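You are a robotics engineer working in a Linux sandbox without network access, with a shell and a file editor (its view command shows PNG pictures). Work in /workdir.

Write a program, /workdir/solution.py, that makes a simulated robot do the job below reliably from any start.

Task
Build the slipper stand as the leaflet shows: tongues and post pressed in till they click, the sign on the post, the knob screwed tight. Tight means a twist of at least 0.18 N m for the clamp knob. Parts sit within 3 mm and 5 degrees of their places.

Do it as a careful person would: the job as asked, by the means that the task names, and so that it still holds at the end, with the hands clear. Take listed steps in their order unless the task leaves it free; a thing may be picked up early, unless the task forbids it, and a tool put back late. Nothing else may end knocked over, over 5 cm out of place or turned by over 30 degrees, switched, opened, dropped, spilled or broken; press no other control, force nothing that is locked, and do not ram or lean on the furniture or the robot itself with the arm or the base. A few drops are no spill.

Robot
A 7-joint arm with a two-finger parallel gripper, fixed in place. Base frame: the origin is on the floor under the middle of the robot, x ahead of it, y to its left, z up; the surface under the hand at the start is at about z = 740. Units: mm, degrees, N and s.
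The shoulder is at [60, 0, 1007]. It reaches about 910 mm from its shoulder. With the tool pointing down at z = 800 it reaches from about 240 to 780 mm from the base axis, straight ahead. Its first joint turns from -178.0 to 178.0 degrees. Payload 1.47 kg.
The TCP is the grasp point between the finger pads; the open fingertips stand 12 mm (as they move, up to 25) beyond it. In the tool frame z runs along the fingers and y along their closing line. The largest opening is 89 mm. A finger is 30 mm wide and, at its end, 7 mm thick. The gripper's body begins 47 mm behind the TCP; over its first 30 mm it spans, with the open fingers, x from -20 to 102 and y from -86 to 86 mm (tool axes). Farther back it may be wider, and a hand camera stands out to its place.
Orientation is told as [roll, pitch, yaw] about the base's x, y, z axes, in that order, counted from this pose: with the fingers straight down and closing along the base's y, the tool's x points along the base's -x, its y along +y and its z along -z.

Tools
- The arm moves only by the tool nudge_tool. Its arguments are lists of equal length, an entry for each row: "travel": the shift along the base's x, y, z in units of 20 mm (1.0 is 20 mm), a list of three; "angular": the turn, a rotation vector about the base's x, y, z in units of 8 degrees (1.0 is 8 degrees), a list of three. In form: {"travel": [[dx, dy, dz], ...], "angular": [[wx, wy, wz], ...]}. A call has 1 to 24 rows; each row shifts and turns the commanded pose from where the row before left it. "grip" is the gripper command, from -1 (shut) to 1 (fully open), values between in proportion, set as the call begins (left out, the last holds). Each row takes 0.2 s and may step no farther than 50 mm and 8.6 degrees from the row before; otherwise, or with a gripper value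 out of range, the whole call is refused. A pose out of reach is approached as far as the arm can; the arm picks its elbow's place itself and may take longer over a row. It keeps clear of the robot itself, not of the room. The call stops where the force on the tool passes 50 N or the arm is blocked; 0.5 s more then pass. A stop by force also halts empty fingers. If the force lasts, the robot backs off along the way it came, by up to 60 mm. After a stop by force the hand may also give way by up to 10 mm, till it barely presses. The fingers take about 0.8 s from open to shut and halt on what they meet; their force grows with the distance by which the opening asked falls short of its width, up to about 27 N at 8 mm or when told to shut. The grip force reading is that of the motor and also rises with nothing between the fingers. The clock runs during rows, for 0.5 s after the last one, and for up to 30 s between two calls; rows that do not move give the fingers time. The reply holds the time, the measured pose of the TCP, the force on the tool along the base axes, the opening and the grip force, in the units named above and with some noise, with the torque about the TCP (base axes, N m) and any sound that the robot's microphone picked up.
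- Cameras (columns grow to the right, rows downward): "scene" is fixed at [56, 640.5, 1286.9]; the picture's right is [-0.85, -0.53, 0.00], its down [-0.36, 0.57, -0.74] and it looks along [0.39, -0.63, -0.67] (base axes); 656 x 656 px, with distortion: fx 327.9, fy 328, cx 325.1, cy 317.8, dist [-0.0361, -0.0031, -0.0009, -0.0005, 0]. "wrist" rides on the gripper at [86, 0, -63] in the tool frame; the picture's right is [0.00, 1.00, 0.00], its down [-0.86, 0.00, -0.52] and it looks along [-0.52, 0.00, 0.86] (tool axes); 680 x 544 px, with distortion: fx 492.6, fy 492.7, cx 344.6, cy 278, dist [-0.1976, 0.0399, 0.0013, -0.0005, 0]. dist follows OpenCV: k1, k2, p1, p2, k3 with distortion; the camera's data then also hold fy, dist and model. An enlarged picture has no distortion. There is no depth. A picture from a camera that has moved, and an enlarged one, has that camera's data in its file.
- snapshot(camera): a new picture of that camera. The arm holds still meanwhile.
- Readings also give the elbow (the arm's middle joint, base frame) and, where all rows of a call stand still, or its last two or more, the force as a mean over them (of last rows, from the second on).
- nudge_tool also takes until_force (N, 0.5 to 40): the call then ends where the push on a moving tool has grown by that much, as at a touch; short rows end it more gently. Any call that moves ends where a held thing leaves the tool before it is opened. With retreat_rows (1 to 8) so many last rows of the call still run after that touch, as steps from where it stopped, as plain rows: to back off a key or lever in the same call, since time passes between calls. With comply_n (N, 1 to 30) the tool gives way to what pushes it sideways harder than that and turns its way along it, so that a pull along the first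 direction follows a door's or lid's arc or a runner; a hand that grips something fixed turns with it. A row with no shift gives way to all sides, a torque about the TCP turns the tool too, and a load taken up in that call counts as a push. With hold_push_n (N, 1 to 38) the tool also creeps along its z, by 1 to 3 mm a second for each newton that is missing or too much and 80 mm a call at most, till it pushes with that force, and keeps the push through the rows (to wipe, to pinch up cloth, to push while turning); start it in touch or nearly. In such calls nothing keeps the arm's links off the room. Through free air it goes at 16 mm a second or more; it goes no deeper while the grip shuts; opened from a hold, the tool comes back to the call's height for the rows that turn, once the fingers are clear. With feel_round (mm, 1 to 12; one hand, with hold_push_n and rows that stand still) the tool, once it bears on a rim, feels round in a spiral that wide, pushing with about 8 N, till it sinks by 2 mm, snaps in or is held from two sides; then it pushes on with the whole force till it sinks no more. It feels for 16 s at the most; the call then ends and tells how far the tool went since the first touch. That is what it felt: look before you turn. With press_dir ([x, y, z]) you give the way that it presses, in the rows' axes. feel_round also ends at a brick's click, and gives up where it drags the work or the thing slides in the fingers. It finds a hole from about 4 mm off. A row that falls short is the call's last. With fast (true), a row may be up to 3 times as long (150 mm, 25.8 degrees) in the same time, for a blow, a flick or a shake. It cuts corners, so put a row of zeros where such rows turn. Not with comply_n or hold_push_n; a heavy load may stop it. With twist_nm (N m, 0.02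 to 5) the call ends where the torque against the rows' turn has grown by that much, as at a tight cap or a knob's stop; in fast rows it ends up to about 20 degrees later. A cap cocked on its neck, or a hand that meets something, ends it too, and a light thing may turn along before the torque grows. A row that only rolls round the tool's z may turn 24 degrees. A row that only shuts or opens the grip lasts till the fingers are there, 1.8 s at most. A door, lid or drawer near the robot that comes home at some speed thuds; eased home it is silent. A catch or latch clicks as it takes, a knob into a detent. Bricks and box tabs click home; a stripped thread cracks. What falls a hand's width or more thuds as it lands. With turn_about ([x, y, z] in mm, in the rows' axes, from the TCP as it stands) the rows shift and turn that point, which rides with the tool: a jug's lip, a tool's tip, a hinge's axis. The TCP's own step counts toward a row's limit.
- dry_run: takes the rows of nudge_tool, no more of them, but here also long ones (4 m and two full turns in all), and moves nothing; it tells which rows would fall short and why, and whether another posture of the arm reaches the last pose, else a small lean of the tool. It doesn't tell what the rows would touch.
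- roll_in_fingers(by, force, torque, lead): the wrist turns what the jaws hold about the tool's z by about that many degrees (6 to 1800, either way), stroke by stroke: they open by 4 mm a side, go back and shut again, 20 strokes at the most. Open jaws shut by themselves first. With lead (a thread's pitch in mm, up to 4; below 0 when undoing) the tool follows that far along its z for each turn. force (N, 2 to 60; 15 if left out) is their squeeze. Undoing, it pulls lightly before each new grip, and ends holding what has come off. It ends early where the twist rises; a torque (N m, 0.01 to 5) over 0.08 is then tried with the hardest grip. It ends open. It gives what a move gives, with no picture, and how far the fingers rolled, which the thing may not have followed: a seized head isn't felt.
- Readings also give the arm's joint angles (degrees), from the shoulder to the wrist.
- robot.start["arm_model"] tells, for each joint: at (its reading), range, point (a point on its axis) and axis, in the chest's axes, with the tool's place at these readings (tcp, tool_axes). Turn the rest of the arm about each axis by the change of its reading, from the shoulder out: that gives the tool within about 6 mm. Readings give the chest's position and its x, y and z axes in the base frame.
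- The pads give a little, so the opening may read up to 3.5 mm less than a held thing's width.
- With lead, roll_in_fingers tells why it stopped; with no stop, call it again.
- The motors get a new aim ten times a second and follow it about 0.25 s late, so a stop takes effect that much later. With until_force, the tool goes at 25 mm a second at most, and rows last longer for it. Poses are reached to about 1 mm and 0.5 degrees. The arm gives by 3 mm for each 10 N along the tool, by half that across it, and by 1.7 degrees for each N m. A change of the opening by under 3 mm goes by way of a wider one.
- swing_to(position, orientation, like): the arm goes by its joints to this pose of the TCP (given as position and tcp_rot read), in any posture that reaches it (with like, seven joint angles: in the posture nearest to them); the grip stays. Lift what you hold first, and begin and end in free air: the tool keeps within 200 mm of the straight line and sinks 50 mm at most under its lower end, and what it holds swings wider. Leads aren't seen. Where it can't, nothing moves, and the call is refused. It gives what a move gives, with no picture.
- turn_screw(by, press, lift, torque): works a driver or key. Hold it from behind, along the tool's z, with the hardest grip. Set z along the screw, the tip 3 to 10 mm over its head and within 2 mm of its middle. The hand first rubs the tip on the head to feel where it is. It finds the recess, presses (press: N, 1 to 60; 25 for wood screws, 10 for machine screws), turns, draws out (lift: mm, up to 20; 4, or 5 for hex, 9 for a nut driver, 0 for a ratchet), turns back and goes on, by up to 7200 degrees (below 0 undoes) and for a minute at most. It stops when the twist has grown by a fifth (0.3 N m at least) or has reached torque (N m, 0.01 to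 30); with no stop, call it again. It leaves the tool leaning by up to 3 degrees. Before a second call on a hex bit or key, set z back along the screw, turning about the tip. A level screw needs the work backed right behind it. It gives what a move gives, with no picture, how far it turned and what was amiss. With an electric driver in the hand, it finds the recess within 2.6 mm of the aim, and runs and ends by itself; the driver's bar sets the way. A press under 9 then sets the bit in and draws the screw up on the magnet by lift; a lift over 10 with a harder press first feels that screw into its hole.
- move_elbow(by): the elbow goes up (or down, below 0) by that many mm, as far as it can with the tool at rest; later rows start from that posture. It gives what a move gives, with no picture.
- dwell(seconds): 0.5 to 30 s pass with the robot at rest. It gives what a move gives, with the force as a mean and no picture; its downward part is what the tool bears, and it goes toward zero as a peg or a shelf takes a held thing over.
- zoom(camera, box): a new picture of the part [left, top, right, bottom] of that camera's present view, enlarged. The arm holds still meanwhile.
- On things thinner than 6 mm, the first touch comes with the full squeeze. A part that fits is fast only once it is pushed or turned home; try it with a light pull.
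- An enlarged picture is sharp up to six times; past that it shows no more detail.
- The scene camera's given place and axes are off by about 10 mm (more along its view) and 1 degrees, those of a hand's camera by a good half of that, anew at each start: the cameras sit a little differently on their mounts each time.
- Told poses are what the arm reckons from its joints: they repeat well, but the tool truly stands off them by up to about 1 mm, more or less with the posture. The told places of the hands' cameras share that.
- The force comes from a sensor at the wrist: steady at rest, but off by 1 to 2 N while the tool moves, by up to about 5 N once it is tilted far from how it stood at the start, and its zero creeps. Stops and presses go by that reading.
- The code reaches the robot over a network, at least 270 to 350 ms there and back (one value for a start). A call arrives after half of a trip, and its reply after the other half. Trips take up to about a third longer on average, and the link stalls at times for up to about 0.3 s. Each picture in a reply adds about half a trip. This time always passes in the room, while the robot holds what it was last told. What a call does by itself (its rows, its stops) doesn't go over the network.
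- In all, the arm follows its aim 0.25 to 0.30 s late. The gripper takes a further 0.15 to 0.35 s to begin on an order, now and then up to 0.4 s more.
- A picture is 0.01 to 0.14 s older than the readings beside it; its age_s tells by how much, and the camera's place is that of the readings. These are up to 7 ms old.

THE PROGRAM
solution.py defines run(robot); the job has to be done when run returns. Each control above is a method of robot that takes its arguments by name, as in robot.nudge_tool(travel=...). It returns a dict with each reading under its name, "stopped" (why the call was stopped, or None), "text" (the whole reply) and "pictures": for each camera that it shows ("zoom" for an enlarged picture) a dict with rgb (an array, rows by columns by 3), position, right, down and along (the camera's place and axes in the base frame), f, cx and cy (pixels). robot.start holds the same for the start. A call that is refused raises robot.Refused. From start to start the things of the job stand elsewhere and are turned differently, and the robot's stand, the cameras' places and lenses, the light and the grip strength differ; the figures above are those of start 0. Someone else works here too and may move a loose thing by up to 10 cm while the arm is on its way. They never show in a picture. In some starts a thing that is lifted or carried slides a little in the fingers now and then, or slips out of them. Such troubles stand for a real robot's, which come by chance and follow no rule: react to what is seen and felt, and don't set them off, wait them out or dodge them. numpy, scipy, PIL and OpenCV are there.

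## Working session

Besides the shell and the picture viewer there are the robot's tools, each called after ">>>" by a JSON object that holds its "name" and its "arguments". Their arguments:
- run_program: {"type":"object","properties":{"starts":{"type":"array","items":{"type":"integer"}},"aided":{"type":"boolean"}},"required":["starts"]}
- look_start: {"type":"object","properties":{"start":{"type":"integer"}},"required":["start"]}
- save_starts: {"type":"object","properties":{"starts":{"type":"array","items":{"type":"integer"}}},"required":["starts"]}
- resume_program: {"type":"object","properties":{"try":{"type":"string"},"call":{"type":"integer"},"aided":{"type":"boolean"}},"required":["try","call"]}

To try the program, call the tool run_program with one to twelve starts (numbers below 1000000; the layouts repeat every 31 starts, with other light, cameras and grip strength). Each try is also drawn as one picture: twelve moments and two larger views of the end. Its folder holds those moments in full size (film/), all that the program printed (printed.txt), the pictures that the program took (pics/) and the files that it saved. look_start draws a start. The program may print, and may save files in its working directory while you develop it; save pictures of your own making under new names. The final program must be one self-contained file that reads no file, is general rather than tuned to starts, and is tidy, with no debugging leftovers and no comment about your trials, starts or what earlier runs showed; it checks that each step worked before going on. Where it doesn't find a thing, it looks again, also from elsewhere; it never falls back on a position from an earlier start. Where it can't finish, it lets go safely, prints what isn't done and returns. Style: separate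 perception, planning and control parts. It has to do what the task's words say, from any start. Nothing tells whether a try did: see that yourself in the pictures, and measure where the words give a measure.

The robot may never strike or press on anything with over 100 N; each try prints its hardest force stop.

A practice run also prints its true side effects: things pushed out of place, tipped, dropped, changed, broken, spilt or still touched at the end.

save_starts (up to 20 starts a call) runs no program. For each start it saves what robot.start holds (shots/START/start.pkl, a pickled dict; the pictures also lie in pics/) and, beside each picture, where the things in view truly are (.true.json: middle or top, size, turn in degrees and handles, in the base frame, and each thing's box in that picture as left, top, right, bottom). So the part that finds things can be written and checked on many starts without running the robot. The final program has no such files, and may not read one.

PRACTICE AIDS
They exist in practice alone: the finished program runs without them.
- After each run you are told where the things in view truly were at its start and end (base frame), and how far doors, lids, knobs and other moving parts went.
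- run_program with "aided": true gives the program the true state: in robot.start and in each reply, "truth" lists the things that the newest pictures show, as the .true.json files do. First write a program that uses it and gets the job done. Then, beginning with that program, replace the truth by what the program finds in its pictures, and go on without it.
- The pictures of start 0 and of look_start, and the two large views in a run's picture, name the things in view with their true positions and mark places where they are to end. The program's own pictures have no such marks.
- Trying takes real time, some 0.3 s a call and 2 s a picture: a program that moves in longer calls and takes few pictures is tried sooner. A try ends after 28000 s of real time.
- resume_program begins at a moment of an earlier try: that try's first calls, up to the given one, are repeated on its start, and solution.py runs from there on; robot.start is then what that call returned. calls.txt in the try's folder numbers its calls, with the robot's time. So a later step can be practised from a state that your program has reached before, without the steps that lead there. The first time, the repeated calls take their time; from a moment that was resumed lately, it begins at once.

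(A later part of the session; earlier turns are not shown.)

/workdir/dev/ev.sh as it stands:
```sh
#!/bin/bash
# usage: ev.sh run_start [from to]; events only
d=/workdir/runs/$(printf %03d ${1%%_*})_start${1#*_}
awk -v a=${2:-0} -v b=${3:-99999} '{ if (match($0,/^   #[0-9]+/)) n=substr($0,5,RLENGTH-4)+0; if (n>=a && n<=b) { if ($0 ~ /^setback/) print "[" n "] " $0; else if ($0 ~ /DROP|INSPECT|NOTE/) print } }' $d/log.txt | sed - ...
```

>>> {"name": "run_program", "arguments": {"starts": [2006,2012,2013,2014,2015,2016,2017,2018,2019,2020,2021,2022], "aided": true}}

```text
start 2006: the program ran to its end; ended at 880 s after 341 calls; force stops 0; side effects: none; picture: runs/033_start2006/film.png
truly, at the start (base frame, mm): slipper stand base middle [513.0, -59.0, 753.0], turned -127.0 degrees; slipper sign middle [489.0, -313.0, 758.0], turned 175.0 degrees; short tongue middle [622.0, -377.0, 746.0], turned -83.0 degrees; short tongue middle [709.0, 129.0, 746.0], turned -99.0 degrees; long tongue middle [721.0, 225.0, 746.0], turned -101.0 degrees; long tongue middle [668.0, -256.0, 746.0], turned -93.0 degrees; stand post middle [722.0, -42.0, 749.0], turned 162.0 degrees; clamp knob middle [321.0, 84.0, 754.0], turned 82.0 degrees
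truly, at the end (base frame, mm): slipper stand base middle [513.0, -59.0, 753.0], turned -127.0 degrees; slipper sign middle [513.0, -59.0, 974.0], turned -126.0 degrees; short tongue middle [439.0, -87.0, 815.0], turned -128.0 degrees; short tongue middle [519.0, 19.0, 815.0], turned -128.0 degrees; long tongue middle [586.0, -32.0, 840.0], turned -127.0 degrees; stand post middle [513.0, -59.0, 876.0], turned -127.0 degrees; clamp knob middle [513.0, -59.0, 1006.0], turned 18.0 degrees; small nine tile middle [500.0, 305.0, 749.0], turned -78.0 degrees; small zero tile middle [500.0, 380.0, 749.0], turned -155.0 degrees; small two tile middle [575.0, 305.0, 749.0], turned -65.0 degrees; small seven tile middle [500.0, 450.0, 749.0], turned -70.0 degrees; small six tile middle [575.0, 380.0, 749.0], turned -105.0 degrees
the stand is built ; slips 0 other 1

start 2012: the program ran to its end; ended at 798 s after 318 calls; force stops 0; side effects: none; picture: runs/033_start2012/film.png
truly, at the start (base frame, mm): slipper stand base middle [442.0, -110.0, 753.0], turned -34.0 degrees; slipper sign middle [661.0, -137.0, 758.0], turned 5.0 degrees; short tongue middle [553.0, -404.0, 746.0], turned -103.0 degrees; short tongue middle [629.0, 65.0, 746.0], turned -97.0 degrees; long tongue middle [665.0, 150.0, 746.0], turned -96.0 degrees; long tongue middle [666.0, -302.0, 746.0], turned -96.0 degrees; stand post middle [757.0, -96.0, 749.0], turned -177.0 degrees; clamp knob middle [841.0, 32.0, 754.0], turned -81.0 degrees; small nine tile middle [500.0, 255.0, 749.0], turned -78.0 degrees; small zero tile middle [500.0, 330.0, 749.0], turned -155.0 degrees; small two tile middle [575.0, 255.0, 749.0], turned -65.0 degrees; small six tile middle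 [575.0, 330.0, 749.0], turned -105.0 degrees; small seven tile middle [500.0, 400.0, 749.0], turned -70.0 degrees; small one tile middle [575.0, 400.0, 749.0], turned -98.0 degrees; per sack tile middle [650.0, 320.0, 748.0], turned -110.0 degrees
truly, at the end (base frame, mm): slipper stand base middle [442.0, -110.0, 753.0], turned -34.0 degrees; slipper sign middle [442.0, -110.0, 974.0], turned -33.0 degrees; short tongue middle [473.0, -182.0, 815.0], turned -33.0 degrees; short tongue middle [364.0, -108.0, 815.0], turned -34.0 degrees; long tongue middle [410.0, -39.0, 840.0], turned 146.0 degrees; long tongue middle [520.0, -112.0, 840.0], turned -34.0 degrees; stand post middle [442.0, -110.0, 876.0], turned -34.0 degrees; clamp knob middle [442.0, -110.0, 1006.0], turned -132.0 degrees; small nine tile middle [500.0, 255.0, 749.0], turned -78.0 degrees; small zero tile middle [500.0, 330.0, 749.0], turned -155.0 degrees; small seven tile middle [500.0, 400.0, 749.0], turned -70.0 degrees; small two tile middle [575.0, 255.0, 749.0], turned -65.0 degrees; small six tile middle [575.0, 330.0, 749.0], turned -105.0 degrees
the stand is built ; slips 0 other 0

start 2013: the program ran to its end; ended at 790 s after 281 calls; force stops 0; side effects: none; picture: runs/033_start2013/film.png
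truly, at the start (base frame, mm): slipper stand base middle [428.0, 68.0, 753.0], turned -19.0 degrees; slipper sign middle [704.0, -310.0, 758.0], turned 147.0 degrees; short tongue middle [650.0, -212.0, 746.0], turned -75.0 degrees; short tongue middle [701.0, 262.0, 746.0], turned -91.0 degrees; long tongue middle [688.0, 354.0, 746.0], turned -102.0 degrees; long tongue middle [670.0, -107.0, 746.0], turned -87.0 degrees; stand post middle [673.0, 97.0, 749.0], turned -163.0 degrees; clamp knob middle [384.0, 236.0, 754.0], turned 60.0 degrees; small nine tile middle [500.0, 455.0, 749.0], turned -78.0 degrees; small two tile middle [575.0, 455.0, 749.0], turned -65.0 degrees; small zero tile middle [500.0, 530.0, 749.0], turned -155.0 degrees
truly, at the end (base frame, mm): slipper stand base middle [429.0, 68.0, 753.0], turned -19.0 degrees; slipper sign middle [429.0, 68.0, 974.0], turned 160.0 degrees; short tongue middle [477.0, 6.0, 815.0], turned -20.0 degrees; short tongue middle [352.0, 50.0, 815.0], turned -20.0 degrees; long tongue middle [380.0, 129.0, 840.0], turned 161.0 degrees; long tongue middle [505.0, 86.0, 840.0], turned 161.0 degrees; stand post middle [429.0, 68.0, 876.0], turned -19.0 degrees; clamp knob middle [429.0, 68.0, 1006.0], turned 1.0 degrees
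the stand is built ; slips 0 other 0

start 2014: the program ran to its end; ended at 881 s after 335 calls; force stops 0; side effects: none; picture: runs/033_start2014/film.png
truly, at the start (base frame, mm): slipper stand base middle [493.0, 72.0, 753.0], turned 167.0 degrees; slipper sign middle [660.0, 142.0, 758.0], turned 94.0 degrees; short tongue middle [659.0, -228.0, 746.0], turned -107.0 degrees; short tongue middle [619.0, 251.0, 746.0], turned -86.0 degrees; long tongue middle [688.0, 362.0, 746.0], turned -109.0 degrees; long tongue middle [610.0, -83.0, 746.0], turned -82.0 degrees; stand post middle [748.0, 102.0, 749.0], turned 173.0 degrees; clamp knob middle [453.0, 229.0, 754.0], turned -16.0 degrees; small nine tile middle [500.0, 455.0, 749.0], turned -78.0 degrees; small two tile middle [575.0, 455.0, 749.0], turned -65.0 degrees; small zero tile middle [500.0, 530.0, 749.0], turned -155.0 degrees; small six tile middle [575.0, 530.0, 749.0], turned -105.0 degrees; per sack tile middle [650.0, 520.0, 748.0], turned -110.0 degrees; small seven tile middle [500.0, 600.0, 749.0], turned -70.0 degrees; small one tile middle [575.0, 600.0, 749.0], turned -98.0 degrees
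truly, at the end (base frame, mm): slipper stand base middle [425.0, 96.0, 753.0], turned 167.0 degrees; slipper sign middle [425.0, 96.0, 974.0], turned -14.0 degrees; short tongue middle [370.0, 152.0, 815.0], turned 166.0 degrees; short tongue middle [499.0, 123.0, 815.0], turned 167.0 degrees; long tongue middle [351.0, 70.0, 840.0], turned 166.0 degrees; long tongue middle [480.0, 41.0, 840.0], turned -12.0 degrees; stand post middle [425.0, 96.0, 876.0], turned 167.0 degrees; clamp knob middle [425.0, 96.0, 1006.0], turned -51.0 degrees
the stand is built ; slips 0 other 1

start 2015: the program ran to its end; ended at 875 s after 355 calls; force stops 0; side effects: none; picture: runs/033_start2015/film.png
truly, at the start (base frame, mm): slipper stand base middle [685.0, 95.0, 753.0], turned -82.0 degrees; slipper sign middle [476.0, -49.0, 758.0], turned 147.0 degrees; short tongue middle [680.0, -199.0, 746.0], turned -79.0 degrees; short tongue middle [703.0, 280.0, 746.0], turned -92.0 degrees; long tongue middle [626.0, 367.0, 746.0], turned -77.0 degrees; long tongue middle [715.0, -101.0, 746.0], turned -97.0 degrees; stand post middle [812.0, 107.0, 749.0], turned 179.0 degrees; clamp knob middle [498.0, 245.0, 754.0], turned -51.0 degrees; small nine tile middle [550.0, 455.0, 749.0], turned -78.0 degrees; small zero tile middle [550.0, 530.0, 749.0], turned -155.0 degrees; small two tile middle [625.0, 455.0, 749.0], turned -65.0 degrees
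truly, at the end (base frame, mm): slipper stand base middle [684.0, 95.0, 753.0], turned -82.0 degrees; slipper sign middle [685.0, 95.0, 974.0], turned 97.0 degrees; short tongue middle [651.0, 24.0, 815.0], turned -81.0 degrees; short tongue middle [634.0, 155.0, 815.0], turned -82.0 degrees; long tongue middle [717.0, 166.0, 840.0], turned -82.0 degrees; long tongue middle [735.0, 35.0, 840.0], turned -82.0 degrees; stand post middle [684.0, 95.0, 876.0], turned -82.0 degrees; clamp knob middle [684.0, 95.0, 1006.0], turned -96.0 degrees
the stand is built ; slips 1 other 0

start 2016: the program ran to its end; ended at 942 s after 400 calls; force stops 0; side effects: none; picture: runs/033_start2016/film.png
truly, at the start (base frame, mm): slipper stand base middle [639.0, -98.0, 753.0], turned -88.0 degrees; slipper sign middle [476.0, -254.0, 758.0], turned -101.0 degrees; short tongue middle [631.0, -406.0, 746.0], turned -73.0 degrees; short tongue middle [573.0, 91.0, 746.0], turned -103.0 degrees; long tongue middle [753.0, 143.0, 746.0], turned -85.0 degrees; long tongue middle [649.0, -313.0, 746.0], turned -91.0 degrees; stand post middle [750.0, -121.0, 749.0], turned -179.0 degrees; clamp knob middle [695.0, 221.0, 754.0], turned 167.0 degrees; small nine tile middle [500.0, 255.0, 749.0], turned -78.0 degrees; small zero tile middle [500.0, 330.0, 749.0], turned -155.0 degrees; small two tile middle [575.0, 255.0, 749.0], turned -65.0 degrees; small six tile middle [575.0, 330.0, 749.0], turned -105.0 degrees; small seven tile middle [500.0, 400.0, 749.0], turned -70.0 degrees; per sack tile middle [650.0, 320.0, 748.0], turned -110.0 degrees
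truly, at the end (base frame, mm): slipper stand base middle [639.0, -98.0, 753.0], turned -88.0 degrees; slipper sign middle [639.0, -98.0, 974.0], turned -88.0 degrees; short tongue middle [594.0, -34.0, 815.0], turned -89.0 degrees; short tongue middle [599.0, -166.0, 815.0], turned -89.0 degrees; long tongue middle [678.0, -30.0, 840.0], turned -88.0 degrees; long tongue middle [683.0, -162.0, 840.0], turned -88.0 degrees; stand post middle [639.0, -98.0, 876.0], turned -88.0 degrees; clamp knob middle [639.0, -98.0, 1006.0], turned 108.0 degrees; small nine tile middle [500.0, 255.0, 749.0], turned -78.0 degrees; small zero tile middle [500.0, 330.0, 749.0], turned -155.0 degrees; small seven tile middle [500.0, 400.0, 749.0], turned -70.0 degrees; small two tile middle [575.0, 255.0, 749.0], turned -65.0 degrees; small six tile middle [575.0, 330.0, 749.0], turned -105.0 degrees
the stand is built ; slips 1 other 1

start 2017: the program ran to its end; ended at 830 s after 325 calls; force stops 0; side effects: none; picture: runs/033_start2017/film.png
truly, at the start (base frame, mm): slipper stand base middle [635.0, -105.0, 753.0], turned -86.0 degrees; slipper sign middle [434.0, -35.0, 758.0], turned -164.0 degrees; short tongue middle [567.0, -419.0, 746.0], turned -85.0 degrees; short tongue middle [652.0, 67.0, 746.0], turned -86.0 degrees; long tongue middle [644.0, 150.0, 746.0], turned -84.0 degrees; long tongue middle [664.0, -299.0, 746.0], turned -98.0 degrees; stand post middle [755.0, -111.0, 749.0], turned 180.0 degrees; clamp knob middle [435.0, 64.0, 754.0], turned 32.0 degrees
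truly, at the end (base frame, mm): slipper stand base middle [634.0, -106.0, 753.0], turned -86.0 degrees; slipper sign middle [634.0, -105.0, 974.0], turned -84.0 degrees; short tongue middle [598.0, -175.0, 815.0], turned -87.0 degrees; short tongue middle [587.0, -43.0, 815.0], turned -87.0 degrees; long tongue middle [671.0, -37.0, 840.0], turned -86.0 degrees; clamp knob middle [634.0, -106.0, 1006.0], turned -6.0 degrees; small nine tile middle [500.0, 255.0, 749.0], turned -78.0 degrees; small zero tile middle [500.0, 330.0, 749.0], turned -155.0 degrees; small seven tile middle [500.0, 400.0, 749.0], turned -70.0 degrees; small two tile middle [575.0, 255.0, 749.0], turned -65.0 degrees; small six tile middle [575.0, 330.0, 749.0], turned -105.0 degrees
the stand is built ; slips 0 other 0

start 2018: the program ran to its end; ended at 815 s after 327 calls; force stops 0; side effects: none; picture: runs/033_start2018/film.png
truly, at the start (base frame, mm): slipper stand base middle [645.0, 89.0, 753.0], turned -93.0 degrees; slipper sign middle [461.0, 39.0, 758.0], turned -60.0 degrees; short tongue middle [691.0, -225.0, 746.0], turned -60.0 degrees; short tongue middle [695.0, 269.0, 746.0], turned -83.0 degrees; long tongue middle [736.0, 378.0, 746.0], turned -108.0 degrees; long tongue middle [676.0, -91.0, 746.0], turned -96.0 degrees; stand post middle [755.0, 89.0, 749.0], turned -180.0 degrees; clamp knob middle [506.0, 285.0, 754.0], turned 62.0 degrees; small nine tile middle [500.0, 455.0, 749.0], turned -78.0 degrees; small two tile middle [575.0, 455.0, 749.0], turned -65.0 degrees; small zero tile middle [500.0, 530.0, 749.0], turned -155.0 degrees
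truly, at the end (base frame, mm): slipper stand base middle [645.0, 89.0, 753.0], turned -93.0 degrees; slipper sign middle [646.0, 89.0, 974.0], turned -95.0 degrees; short tongue middle [607.0, 157.0, 815.0], turned -93.0 degrees; short tongue middle [600.0, 26.0, 815.0], turned -94.0 degrees; long tongue middle [684.0, 21.0, 840.0], turned -93.0 degrees; long tongue middle [691.0, 153.0, 840.0], turned -93.0 degrees; stand post middle [645.0, 89.0, 876.0], turned -94.0 degrees; clamp knob middle [645.0, 89.0, 1006.0], turned 18.0 degrees
the stand is built ; slips 0 other 0

start 2019: the program ran to its end; ended at 1402 s after 608 calls; force stops 0; side effects: none; picture: runs/033_start2019/film.png
truly, at the start (base frame, mm): slipper stand base middle [613.0, 20.0, 753.0], turned -88.0 degrees; slipper sign middle [503.0, -241.0, 758.0], turned -83.0 degrees; short tongue middle [604.0, -258.0, 746.0], turned -93.0 degrees; short tongue middle [716.0, 211.0, 746.0], turned -85.0 degrees; long tongue middle [744.0, 330.0, 746.0], turned -77.0 degrees; long tongue middle [660.0, -145.0, 746.0], turned -89.0 degrees; stand post middle [740.0, 27.0, 749.0], turned -178.0 degrees; clamp knob middle [449.0, 94.0, 754.0], turned -151.0 degrees; small nine tile middle [500.0, 405.0, 749.0], turned -78.0 degrees; small two tile middle [575.0, 405.0, 749.0], turned -65.0 degrees; small zero tile middle [500.0, 480.0, 749.0], turned -155.0 degrees; small six tile middle [575.0, 480.0, 749.0], turned -105.0 degrees
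truly, at the end (base frame, mm): slipper stand base middle [612.0, 19.0, 753.0], turned -88.0 degrees; slipper sign middle [612.0, 20.0, 974.0], turned -88.0 degrees; short tongue middle [568.0, 84.0, 815.0], turned -90.0 degrees; short tongue middle [572.0, -48.0, 815.0], turned -90.0 degrees; long tongue middle [652.0, 87.0, 840.0], turned -89.0 degrees; long tongue middle [656.0, -45.0, 840.0], turned -89.0 degrees; stand post middle [612.0, 19.0, 876.0], turned -89.0 degrees; clamp knob middle [612.0, 19.0, 1006.0], turned 82.0 degrees
the stand is built ; slips 5 other 1

start 2020: the program ran to its end; ended at 903 s after 361 calls; force stops 0; side effects: none; picture: runs/033_start2020/film.png
truly, at the start (base frame, mm): slipper stand base middle [546.0, 53.0, 753.0], turned -2.0 degrees; slipper sign middle [475.0, -282.0, 758.0], turned -45.0 degrees; short tongue middle [676.0, -278.0, 746.0], turned -104.0 degrees; short tongue middle [665.0, 170.0, 746.0], turned -90.0 degrees; long tongue middle [654.0, 238.0, 746.0], turned -91.0 degrees; long tongue middle [560.0, -95.0, 746.0], turned -106.0 degrees; stand post middle [725.0, -3.0, 749.0], turned -178.0 degrees; clamp knob middle [706.0, 317.0, 754.0], turned -24.0 degrees
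truly, at the end (base frame, mm): slipper stand base middle [546.0, 53.0, 753.0], turned -2.0 degrees; slipper sign middle [546.0, 53.0, 974.0], turned -3.0 degrees; short tongue middle [478.0, 14.0, 815.0], turned -3.0 degrees; short tongue middle [610.0, 9.0, 815.0], turned -4.0 degrees; long tongue middle [482.0, 98.0, 840.0], turned 178.0 degrees; long tongue middle [613.0, 93.0, 840.0], turned -3.0 degrees; stand post middle [546.0, 53.0, 876.0], turned -2.0 degrees; clamp knob middle [546.0, 53.0, 1006.0], turned -70.0 degrees
the stand is built ; slips 2 other 0

start 2021: the program ran to its end; ended at 859 s after 340 calls; force stops 0; side effects: none; picture: runs/033_start2021/film.png
truly, at the start (base frame, mm): slipper stand base middle [535.0, 26.0, 753.0], turned -180.0 degrees; slipper sign middle [425.0, -123.0, 758.0], turned 160.0 degrees; short tongue middle [640.0, -325.0, 746.0], turned -63.0 degrees; short tongue middle [638.0, 177.0, 746.0], turned -114.0 degrees; long tongue middle [675.0, 285.0, 746.0], turned -87.0 degrees; long tongue middle [650.0, -203.0, 746.0], turned -96.0 degrees; stand post middle [705.0, -22.0, 749.0], turned 178.0 degrees; clamp knob middle [523.0, 259.0, 754.0], turned -93.0 degrees
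truly, at the end (base frame, mm): slipper stand base middle [535.0, 26.0, 753.0], turned -180.0 degrees; slipper sign middle [535.0, 26.0, 974.0], turned 179.0 degrees; short tongue middle [601.0, 68.0, 815.0], turned 179.0 degrees; short tongue middle [469.0, 67.0, 815.0], turned 179.0 degrees; long tongue middle [469.0, -17.0, 840.0], turned 1.0 degrees; long tongue middle [601.0, -16.0, 840.0], turned 1.0 degrees; stand post middle [535.0, 26.0, 876.0], turned -180.0 degrees; clamp knob middle [535.0, 26.0, 1006.0], turned -129.0 degrees
the stand is built ; slips 0 other 1

start 2022: the program ran to its end; ended at 1043 s after 419 calls; force stops 0; side effects: none; picture: runs/033_start2022/film.png
truly, at the start (base frame, mm): slipper stand base middle [636.0, -59.0, 753.0], turned -96.0 degrees; slipper sign middle [436.0, -193.0, 758.0], turned -53.0 degrees; short tongue middle [612.0, -360.0, 746.0], turned -111.0 degrees; short tongue middle [727.0, 143.0, 746.0], turned -75.0 degrees; long tongue middle [545.0, 218.0, 746.0], turned -101.0 degrees; long tongue middle [679.0, -240.0, 746.0], turned -92.0 degrees; stand post middle [755.0, -61.0, 749.0], turned -180.0 degrees; clamp knob middle [821.0, 45.0, 754.0], turned 47.0 degrees
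truly, at the end (base frame, mm): slipper stand base middle [636.0, -59.0, 753.0], turned -96.0 degrees; slipper sign middle [636.0, -59.0, 974.0], turned -97.0 degrees; short tongue middle [601.0, 11.0, 815.0], turned -98.0 degrees; short tongue middle [587.0, -120.0, 815.0], turned -98.0 degrees; long tongue middle [671.0, -129.0, 840.0], turned -97.0 degrees; long tongue middle [685.0, 2.0, 840.0], turned -97.0 degrees; stand post middle [636.0, -59.0, 876.0], turned -96.0 degrees; clamp knob middle [636.0, -59.0, 1006.0], turned 82.0 degrees; small nine tile middle [500.0, 305.0, 749.0], turned -78.0 degrees; small zero tile middle [500.0, 380.0, 749.0], turned -155.0 degrees; small two tile middle [575.0, 305.0, 749.0], turned -65.0 degrees; small seven tile middle [500.0, 450.0, 749.0], turned -70.0 degrees; small six tile middle [575.0, 380.0, 749.0], turned -105.0 degrees
the stand is built ; slips 1 other 1
```

```bash
cd /workdir; for s in 2006 2014 2016 2019 2021 2022; do echo "== $s"; dev/ev.sh 33_$s | cut -c1-170 | head -16; done; grep -h "fit refine_seat knob" runs/033*/log.txt | cut -c1-120
```

```text
== 2006
[195] the short is no longer where it was
 I 226 short True at [ 544 -389 746.] true ([542, -389, 746], 90, 2.1) tilt 90 up [-0 1 -0.]
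== 2014
[61] the base is no longer where it was
== 2016
[42] something is in the way under the long
[238] the short slipped
 I 269 short True at [562 122 747.] true ([564, 121, 746], 90, 1.9) tilt 90 up [-0 1 0.]
== 2019
[90] the long slipped
 I 122 long True at [ 624 -212 746.] true ([624, -214, 746], 90, 2.1) tilt 90 up [ 0 -1 -0.]
[153] the long slipped
 I 191 long True at [ 466 -394 746.] true ([466, -396, 746], 90, 2.1) tilt 90 up [-0 -1 0.]
[203] the long slipped
 I 241 long True at [ 465 -393 746.] true ([465, -394, 746], 90, 1.3) tilt 90 up [ 0 -1 -0.]
[333] the short is no longer where it was
 I 363 short True at [ 613 -314 746.] true ([612, -315, 746], 90, 1.4) tilt 90 up [-0 1 0.]
[423] the short slipped
 I 457 short True at [591 258 746.] true ([591, 256, 746], 90, 2.2) tilt 90 up [-0 1 -0.]
[470] the short slipped
 I 498 short True at [859 114 746.] true ([859, 112, 746], 90, 1.9) tilt 90 up [ 0 -1 -0.]
== 2021
[134] the post is no longer where it was
 I 169 post True at [746 46 750.] true ([745, 45, 749], 90, 1.7) tilt 90 up [-0 1 0.]
== 2022
[34] the long is no longer where it was
 I 66 long True at [539 164 745.] true ([539, 163, 746], 90, 1.4) tilt 90 up [ 0.01 -1 -0 ]
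[261] the short slipped
 I 295 short True at [728 144 747.] true ([727, 143, 746], 90, 1.8) tilt 90 up [-0 -1 0.]
  fit refine_seat knob d [ 0.72  0.27 -0.15  0.03  0.06  2.25] seen 0.81 agree 0.95
  fit refine_seat knob d [-0.44 -0.38 -0.47  0.   -0.05  5.69] seen 0.79 agree 0.97
  fit refine_seat knob d [-0.51 -0.3  -0.27  0.01 -0.02  4.66] seen 0.81 agree 0.97
  fit refine_seat knob d [ 0.3  -0.65 -0.22  0.06 -0.01  7.37] seen 0.81 agree 0.82
  fit refine_seat knob d [-0.12  0.23 -0.48  0.   -0.02  2.16] seen 0.80 agree 0.97
  fit refine_seat knob d [-0.15 -0.09 -0.26  0.08 -0.   -0.7 ] seen 0.79 agree 0.97
  fit refine_seat knob d [ 1.07  0.59 -0.56 -0.04  0.1   3.25] seen 0.81 agree 0.90
  fit refine_seat knob d [-0.18  0.35 -0.38 -0.07 -0.01  7.18] seen 0.81 agree 0.87
  fit refine_seat knob d [ 0.69  0.75 -0.66 -0.03  0.06  4.11] seen 0.81 agree 1.00
  fit refine_seat knob d [-0.27 -0.06 -0.28 -0.02 -0.02  6.79] seen 0.79 agree 0.97
  fit refine_seat knob d [-0.03 -0.14 -0.27  0.03 -0.03  6.85] seen 0.81 agree 0.87
  fit refine_seat knob d [-0.67  0.59 -0.59 -0.01 -0.12 -9.33] seen 0.81 agree 1.00
```

```bash
cd /workdir && for s in 2006 2014; do L=runs/033_start$s/log.txt; b=$(grep -n "^setback" $L | head -1 | cut -d: -f1); echo "=== $s"; sed -n "$((b-14)),${b}p" $L | cut -c1-260; done
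```

```text
=== 2006
   #186 snap
  fit refine_seat short tongue d [ 0.09  0.07  0.01 -0.13 -0.07 -0.  ] seen 0.66 agree 0.99
== mount short tongue at call 186
  taking 2.4s (array([  0.  , -21.62, 102.4 , -58.11, -58.11, -75.73]), np.float64(70.0), np.float64(6.68), array([ 574.8 , -408.27,  746.4 ,  -58.63,  -83.74,   83.74]))
   #187 swing0  t: 398.9 [470.3, 57.4, 927.2] [-0.8, -42.9, -38.1] force: [0.0, 1.4, -0.5] w: 60.0 g: 0.1 q: [19.5, -17.2, 1.7, 150.6, -62.5, 41.3, -73.2] 
   #188 swing0  t: 400.2 [470.3, 57.3, 981.7] [-0.8, -42.9, -38.0] force: [0.1, 1.7, -0.4] w: 60.0 g: 0.1 q: [21.6, -23.6, 1.2, 147.6, -54.0, 47.2, -83.7] 
   #189 swing0  t: 401.7 [550.1, 66.5, 1051.5] [-1.0, -42.8, -38.0] force: [0.6, 1.3, -0.7] w: 60.0 g: 0.0 q: [21.2, -12.5, -0.6, 127.5, -48.6, 51.9, -94.2] 
   #190 nudge1 {'grip': 0.5765765765765767} t: 403.2 [549.8, 66.4, 1051.5] [-0.9, -42.9, -38.0] mf: [0.17, 1.55, -0.52] w: 69.9 q: [21.2, -12.6, -0.6, 127.7, -48.8, 51.8, -94.1] 
   #191 swing0  t: 405.7 [649.5, -122.2, 992.0] [15.5, -12.2, -108.7] force: [0.5, 1.0, -0.2] w: 69.9 q: [-6.5, 15.1, -0.6, 98.4, -17.8, 54.7, -71.2] 
   #192 swing0  t: 407.4 [660.8, -371.1, 902.7] [-0.2, 14.6, -172.5] force: [0.5, 1.1, -0.4] w: 69.9 q: [-33.6, 43.1, -1.4, 68.9, 12.9, 57.8, -48.0] 
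   #193 swing0  t: 408.6 [660.3, -371.1, 850.2] [0.0, 14.8, -172.3] force: [0.7, 1.1, 0.2] w: 69.9 q: [-33.7, 45.8, -0.8, 73.0, 13.6, 50.9, -49.6] 
   #194 swing0  t: 409.9 [660.6, -370.4, 813.1] [-0.1, 14.7, -172.3] force: [0.6, 0.5, -0.3] w: 69.9 q: [-33.8, 48.7, -0.4, 74.3, 13.9, 46.9, -50.5] 
   #195 snap
  fit sight short tongue d [ 1.09 -0.    0.5  -0.   -0.25 -0.  ] seen 0.65 agree 0.41
setback while mounting the short tongue: the short tongue is no longer where it was
=== 2014
   #51 nudge4  t: 128.2 [556.9, -126.3, 797.4] [0.0, 47.8, 44.1] mf: [0.5, 0.1, -0.49] w: 77.9 q: [5.4, 48.2, -7.6, 81.1, -26.4, 87.9, 144.4] 
   #52 nudge9 {'until_force': 5} t: 130.8 [556.4, -126.0, 766.8] [0.2, 48.3, 44.2] mf: [0.51, 0.02, -0.29] w: 77.9 q: [5.5, 51.8, -7.7, 80.2, -26.1, 85.9, 145.5] 
   #53 nudge1 {'grip': -1.0} t: 133.0 [556.4, -126.0, 767.0] [0.2, 48.3, 44.2] mf: [0.65, 0.11, -0.21] w: 52.1 g: 27.9 q: [5.5, 51.8, -7.8, 80.2, -26.1, 85.9, 145.5] 
   #54 nudge8 {'until_force': 12} t: 135.6 [556.7, -126.2, 797.0] [0.1, 48.2, 44.2] mf: [0.5, 0.06, -0.88] w: 52.1 g: 27.4 q: [6.0, 48.6, -8.2, 80.7, -26.1, 88.2, 144.1] 
== plug  at call 54
   #55 swing0  t: 137.2 [556.8, -126.0, 831.7] [0.2, 48.2, 44.3] force: [0.3, -0.1, -0.6] w: 52.1 g: 27.4 q: [6.5, 45.3, -8.8, 80.5, -26.1, 91.2, 142.4] 
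   #56 swing0  t: 138.3 [556.7, -125.8, 887.0] [0.2, 48.2, 44.3] force: [0.3, 0.3, -1.1] w: 52.1 g: 27.8 q: [7.4, 40.9, -9.7, 78.8, -26.3, 96.6, 139.4] 
   #57 swing0  t: 140.2 [561.8, -86.1, 897.2] [37.0, 30.2, 107.7] force: [0.6, 0.1, -1.0] w: 52.1 g: 28.1 q: [8.6, 36.5, -4.5, 83.3, -29.6, 94.6, 93.7] 
   #58 swing0  t: 142.2 [563.0, -45.7, 908.3] [44.6, -0.5, 150.1] force: [0.7, 0.2, -0.9] w: 52.1 g: 27.8 q: [13.3, 32.0, -4.2, 88.0, -30.5, 91.5, 46.9] 
   #59 swing0  t: 144.2 [560.8, -4.4, 919.2] [33.2, -29.5, -165.0] force: [0.3, 0.0, -0.9] w: 52.1 g: 28.0 q: [16.4, 27.8, -1.6, 92.4, -32.6, 89.2, 0.1] 
   #60 swing0  t: 146.2 [554.1, 37.6, 929.9] [-0.2, -42.1, -102.8] force: [0.6, 0.2, -0.9] w: 52.1 g: 27.4 q: [18.2, 23.7, 2.4, 96.6, -34.9, 87.2, -46.0] 
   #61 snap
  fit feel_out long tongue d [-2.29  1.38 -1.66 -0.25  0.53  0.99] seen 0.69 agree 1.00
  fit check_base base d [-0.28  0.83  0.09  0.   -0.    0.07] seen 0.24 agree 0.40
setback while mounting the long tongue: the base is no longer where it was
```

```bash
cd /workdir && L=runs/033_start2016/log.txt; b=$(grep -n "^setback" $L | head -1 | cut -d: -f1); sed -n "$((b-18)),$((b+40))p" $L | cut -c1-250
```

```text
== mount long tongue at call 29
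  taking 2.8s (array([  0.  , -20.53, 130.69, -58.11, -58.11, -75.73]), np.float64(78.0), np.float64(7.24), array([ 468.34, -122.09,  746.87,  -89.91,   -4.71,    4.71]))
  taking 3.0s (array([  0.  , -20.53, 130.69, -58.11, -58.11, -75.73]), np.float64(78.0), np.float64(5.07), array([ 482.19, -406.4 ,  746.87,  -85.58,   32.85,  -32.85]))
   #30 nudge1 {'grip': 0.7567567567567568} t: 82.5 [551.3, -48.2, 919.5] [0.1, 45.2, 151.9] mf: [0.03, 0.35, -0.06] w: 78.0 q: [8.8, 7.4, 8.5, 135.5, 92.6, -31.3, -58.3] 
   #31 swing0  t: 84.3 [732.7, -110.4, 906.9] [-11.1, 41.6, 165.0] force: [0.2, 0.0, 0.2] w: 78.0 q: [-9.7, 26.6, 4.2, 108.0, 51.0, 4.6, -45.5] 
   #32 swing0  t: 86.3 [687.7, -313.3, 813.2] [0.2, 15.1, 178.7] force: [0.0, 0.5, 0.0] w: 78.0 q: [-27.0, 46.0, -1.3, 79.8, 11.4, 41.2, -34.3] 
   #33 snap
  fit sight long tongue d [ 0.13  0.    0.35 -0.   -0.06  0.  ] seen 0.58 agree 0.97
   #34 nudge4  t: 88.8 [686.7, -312.7, 796.4] [-0.2, 15.0, 178.6] mf: [-0.03, -0.02, 0.05] w: 78.0 q: [-27.3, 47.5, -1.0, 80.1, 11.9, 39.6, -34.8] 
   #35 nudge9 {'until_force': 5} t: 91.5 [686.9, -312.9, 768.1] [-0.2, 15.0, 178.6] mf: [0.0, -0.08, 0.13] w: 78.0 q: [-27.5, 50.4, -0.6, 80.0, 12.2, 36.9, -35.4] 
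   #36 nudge1 {'grip': -1.0} t: 93.7 [686.9, -312.9, 768.3] [-0.2, 15.0, 178.9] mf: [0.01, -0.04, 0.25] w: 52.1 g: 28.1 q: [-27.6, 50.4, -0.4, 79.9, 12.1, 36.9, -35.7] 
   #37 nudge8 {'until_force': 12} t: 96.4 [687.0, -312.5, 798.2] [-0.2, 15.0, 178.9] mf: [-0.12, -0.06, -0.61] w: 52.1 g: 27.8 q: [-27.5, 47.3, -0.7, 80.1, 11.8, 39.8, -35.1] 
   #38 swing0  t: 98.6 [687.4, -311.8, 832.6] [-0.2, 15.0, 178.9] force: [0.0, -0.2, -0.8] w: 52.1 g: 28.1 q: [-27.3, 44.3, -1.1, 79.4, 11.3, 43.5, -34.2] 
   #39 swing0  t: 100.3 [628.3, -315.7, 815.5] [-0.1, 12.9, -156.5] force: [0.0, -0.2, -0.4] w: 52.1 g: 27.9 q: [-31.2, 39.5, -0.8, 88.6, 15.7, 45.6, -65.6] 
   #40 swing0  t: 102.0 [569.9, -309.2, 802.0] [0.0, 15.2, -131.9] force: [0.1, -0.4, -0.6] w: 52.1 g: 27.9 q: [-34.1, 34.6, -1.9, 98.1, 22.1, 47.8, -98.7] 
   #41 snap
  fit feel_out long tongue d [ 2.91  0.3   0.92 -0.71 -1.8   1.15] seen 0.25 agree 0.93
   #42 nudge9 {'until_force': 3.0} t: 105.3 [569.2, -310.1, 776.7] [-0.2, 15.1, -132.1] force: [-0.1, -0.3, -0.9] w: 52.1 g: 27.6 q: [-34.5, 37.3, -1.4, 98.1, 22.6, 45.3, -99.6] stopped in row 9: touch STOPPED
setback while mounting the long tongue: something is in the way under the long tongue
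== recover  at call 42
   #43 nudge8 {'until_force': 15} t: 109.0 [570.1, -309.0, 836.5] [-0.2, 15.1, -132.0] mf: [-0.25, -0.2, -0.79] w: 52.1 g: 27.6 q: [-34.1, 31.4, -2.1, 97.1, 20.6, 51.9, -96.7] 
   #44 swing0  t: 111.3 [523.4, -320.5, 1019.3] [6.4, 19.4, -171.6] force: [0.0, -0.1, -0.5] w: 52.1 g: 27.6 q: [-34.4, 3.4, -3.3, 110.5, 12.6, 48.6, -51.8] 
   #45 swing0  t: 113.4 [439.3, -296.3, 1160.1] [-0.2, 35.9, 146.0] force: [0.1, 0.1, -0.6] w: 52.1 g: 27.4 q: [-39.8, -24.7, 0.5, 124.1, 5.0, 45.0, -7.7] 
   #46 swing0  t: 115.5 [373.1, -251.7, 1126.3] [-0.3, 35.9, 146.1] force: [0.1, 0.2, -0.5] w: 52.1 g: 27.5 q: [-39.6, -41.4, -0.7, 140.8, 4.9, 45.1, -8.8] 
   #47 snap
   #48 swing0  t: 117.9 [440.0, -296.3, 1161.7] [-0.2, 35.8, 146.1] force: [0.1, 0.1, -0.4] w: 52.1 g: 27.2 q: [-38.9, -24.6, -0.1, 123.7, 4.5, 45.3, -7.4] 
   #49 swing0  t: 119.3 [494.1, -285.0, 1160.9] [0.1, 36.1, 150.1] force: [-0.2, 0.0, -0.8] w: 52.1 g: 27.5 q: [-36.6, -17.5, 2.2, 118.0, 4.5, 43.6, -6.6] 
   #50 swing0  t: 120.8 [546.1, -315.0, 1125.4] [0.2, 36.1, 150.2] force: [-0.1, 0.2, -0.4] w: 52.1 g: 27.2 q: [-36.2, -5.9, 2.6, 112.4, 3.7, 37.4, -5.8] 
   #51 snap
   #52 swing0  t: 124.2 [630.7, -1.8, 1126.1] [-0.1, 36.0, 179.8] force: [-0.1, 0.1, -0.5] w: 52.1 g: 27.2 q: [-1.6, -7.5, 1.3, 114.1, 0.5, 37.5, -0.3] 
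   #53 snap
   #54 swing0  t: 126.8 [545.4, 314.6, 1125.6] [-0.2, 36.1, -150.1] force: [0.0, -0.2, -0.5] w: 52.1 g: 27.9 q: [29.8, -6.1, 3.4, 112.6, -2.5, 37.4, 4.9] 
   #55 snap
   #56 swing0  t: 130.0 [439.3, 296.9, 1161.4] [0.1, 35.8, -145.9] force: [-0.4, -0.3, -0.4] w: 52.1 g: 27.4 q: [37.9, -24.6, 0.9, 123.8, -3.5, 45.2, 6.5] 
   #57 swing0  t: 131.6 [373.0, 251.8, 1125.5] [0.0, 36.0, -145.9] force: [-0.3, -0.1, -0.3] w: 52.1 g: 27.9 q: [39.7, -41.6, 0.5, 141.1, -4.6, 44.7, 8.4] 
   #58 snap
   #59 swing0  t: 134.2 [449.7, -1.0, 1126.3] [0.0, 35.9, 179.8] force: [0.2, -0.1, -0.3] w: 52.1 g: 26.5 q: [2.9, -44.2, -2.2, 142.4, -3.0, 45.9, 2.4] 
   #60 snap
  fit survey base d [-0.23  0.04  0.03 -0.    0.   -0.01] seen 0.48 agree 0.93
  survey 3.4s []
   #61 swing0  t: 139.0 [469.7, 7.2, 1016.2] [8.0, 22.1, -144.8] force: [0.0, 0.0, -1.0] w: 52.1 g: 27.2 q: [1.3, -29.5, -2.6, 144.3, 7.4, 42.8, -39.4] 
   #62 swing0  t: 140.8 [461.3, 10.5, 907.0] [5.1, 14.6, -114.3] force: [-0.3, -0.3, -0.5] w: 52.1 g: 27.6 q: [1.2, -14.9, -4.2, 146.3, 16.7, 39.5, -80.0] 
   #63 swing0  t: 142.7 [425.9, 8.5, 804.3] [1.2, 15.9, -85.5] force: [0.5, -0.3, -0.7] w: 52.1 g: 27.5 q: [4.9, -0.1, -9.7, 148.0, 27.3, 36.7, -121.9] 
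   #64 snap
  fit feel_out long tongue d [-3.34 13.29  2.24  4.97  1.32  0.26] seen 0.28 agree 1.00
   #65 nudge6 {'until_force': 3.0} t: 145.6 [425.8, 8.9, 780.9] [1.2, 15.6, -85.5] force: [-0.3, -0.5, 0.8] w: 52.1 g: 27.5 q: [5.2, 4.0, -9.0, 148.2, 31.0, 32.8, -125.1] 
   #66 nudge1 {'grip': 0.5337837837837838} t: 147.3 [425.4, 8.8, 780.5] [1.2, 15.5, -85.5] mf: [-0.1, -0.28, -0.08] w: 67.9 q: [5.2, 4.0, -9.0, 148.3, 31.0, 32.7, -125.2] 
   #67 nudge5  t: 149.2 [424.4, 8.5, 825.0] [1.2, 15.5, -85.5] mf: [-0.15, -0.19, 0.08] w: 67.9 q: [4.5, -3.9, -9.8, 148.0, 23.6, 39.8, -118.3] 
   #68 swing0  t: 151.4 [447.3, 99.0, 918.6] [4.6, 14.4, -103.3] force: [0.1, -0.4, 0.1] w: 67.9 q: [16.0, -16.4, -6.1, 145.5, 14.5, 41.6, -76.2] 
   #69 swing0  t: 153.3 [429.3, 185.5, 1020.9] [7.9, 21.9, -122.5] force: [-0.2, -0.3, -0.2] w: 67.9 q: [27.7, -29.0, -2.6, 143.2, 5.0, 43.1, -33.8] 
   #70 swing0  t: 155.2 [373.0, 251.9, 1126.4] [0.4, 36.1, -145.9] force: [0.0, -0.2, 0.2] w: 67.9 q: [39.9, -41.5, 0.5, 140.9, -5.4, 44.8, 9.1] 
   #71 snap
   #72 swing0  t: 157.6 [439.5, 297.2, 1161.3] [0.3, 35.9, -145.9] force: [-0.4, -0.1, 0.1] w: 67.9 q: [39.4, -24.6, -0.1, 123.8, -4.8, 45.2, 7.6] 
   #73 swing0  t: 158.9 [493.8, 284.4, 1161.1] [0.1, 35.7, -149.9] force: [-0.4, -0.1, 0.1] w: 67.9 q: [37.0, -17.4, -2.5, 117.6, -4.7, 44.3, 6.5] 
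   #74 swing0  t: 160.2 [545.7, 314.4, 1126.1] [-0.1, 36.0, -150.0] force: [-0.1, -0.2, 0.5] w: 67.9 q: [36.6, -6.0, -3.0, 112.4, -3.7, 37.7, 5.7] 
   #75 snap
   #76 swing0  t: 162.8 [629.1, -0.6, 1125.9] [-0.1, 36.0, -179.9] force: [-0.2, 0.4, 0.1] w: 67.9 q: [0.6, -7.8, -0.7, 114.4, 0.2, 37.4, -0.3] 
   #77 snap
   #78 swing0  t: 165.4 [544.6, -316.4, 1126.5] [-0.2, 35.8, 150.0] force: [0.2, -0.1, 0.0] w: 67.9 q: [-30.4, -5.8, -3.2, 112.1, 3.3, 38.0, -5.8] 
```

```bash
cd /workdir && (cat runs/025*/printed.txt runs/031*/printed.txt; cat runs/029*/log.txt runs/033*/log.txt runs/032*/log.txt) | grep "^setback" | sed 's/.*: //' | sort | uniq -c | sort -rn; cat dev/slips.py | head -30
```

```text
     20 no knob is to be seen
     17 the short tongue slipped out of the fingers
     10 the long tongue slipped out of the fingers
      9 there is no way to take the sign
      6 the post slipped out of the fingers
      5 the short tongue is no longer where it was
      3 the long tongue is no longer where it was
      2 the sign is no longer where it was
      2 the post is no longer where it was
      2 the knob is not where it should be
      1 the sign slipped out of the fingers
      1 the short tongue has slid too far in the fingers
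      1 the fingers missed the short tongue
      1 the fingers met something on their way to the short tongue
      1 the base is no longer where it was
      1 something is in the way under the long tongue
      1 something holds down the long tongue
import re,sys,glob
for d in sorted(sum((glob.glob(f'/workdir/runs/{int(a):03d}_start*') for a in sys.argv[1:]),[])):
    try: L=open(d+'/log.txt').read().split('\n')
    except: continue
    out=[]; t0=None; grips=0; drop=False; p0=None; held=0; slides=[]
    for i,l in enumerate(L):
        m=re.match(r'   #(\d+) (\w+) (\{.*?\})? ?t: (\S+) (\[.*?\])',l)
        if 'DROP' in l: drop=True
        if not m: continue
        w=float(re.search(r' w: (\S+)',l)[1]); t=float(m[4]); p=eval(m[5])
        if m[3] and "'grip': -1.0" in m[3] and w>8: t0=t; p0=p; grips+=1; drop=False; n0=int(m[1]); continue
        if t0 and m[3] and 'grip' in m[3]: held+=t-t0; t0=None
        if t0 and (w<4.5 or 'left the tool' in l):
            out.append(f'#{m[1]} {t-t0:.0f}s c{int(m[1])-n0} z{p[2]-p0[2]:.0f} d{((p[0]-p0[0])**2+(p[1]-p0[1])**2)**.5:.0f}'); held+=t-t0; t0=None
    print(d[-12:],grips,f'{held:.0f}s',' | '.join(out))
```

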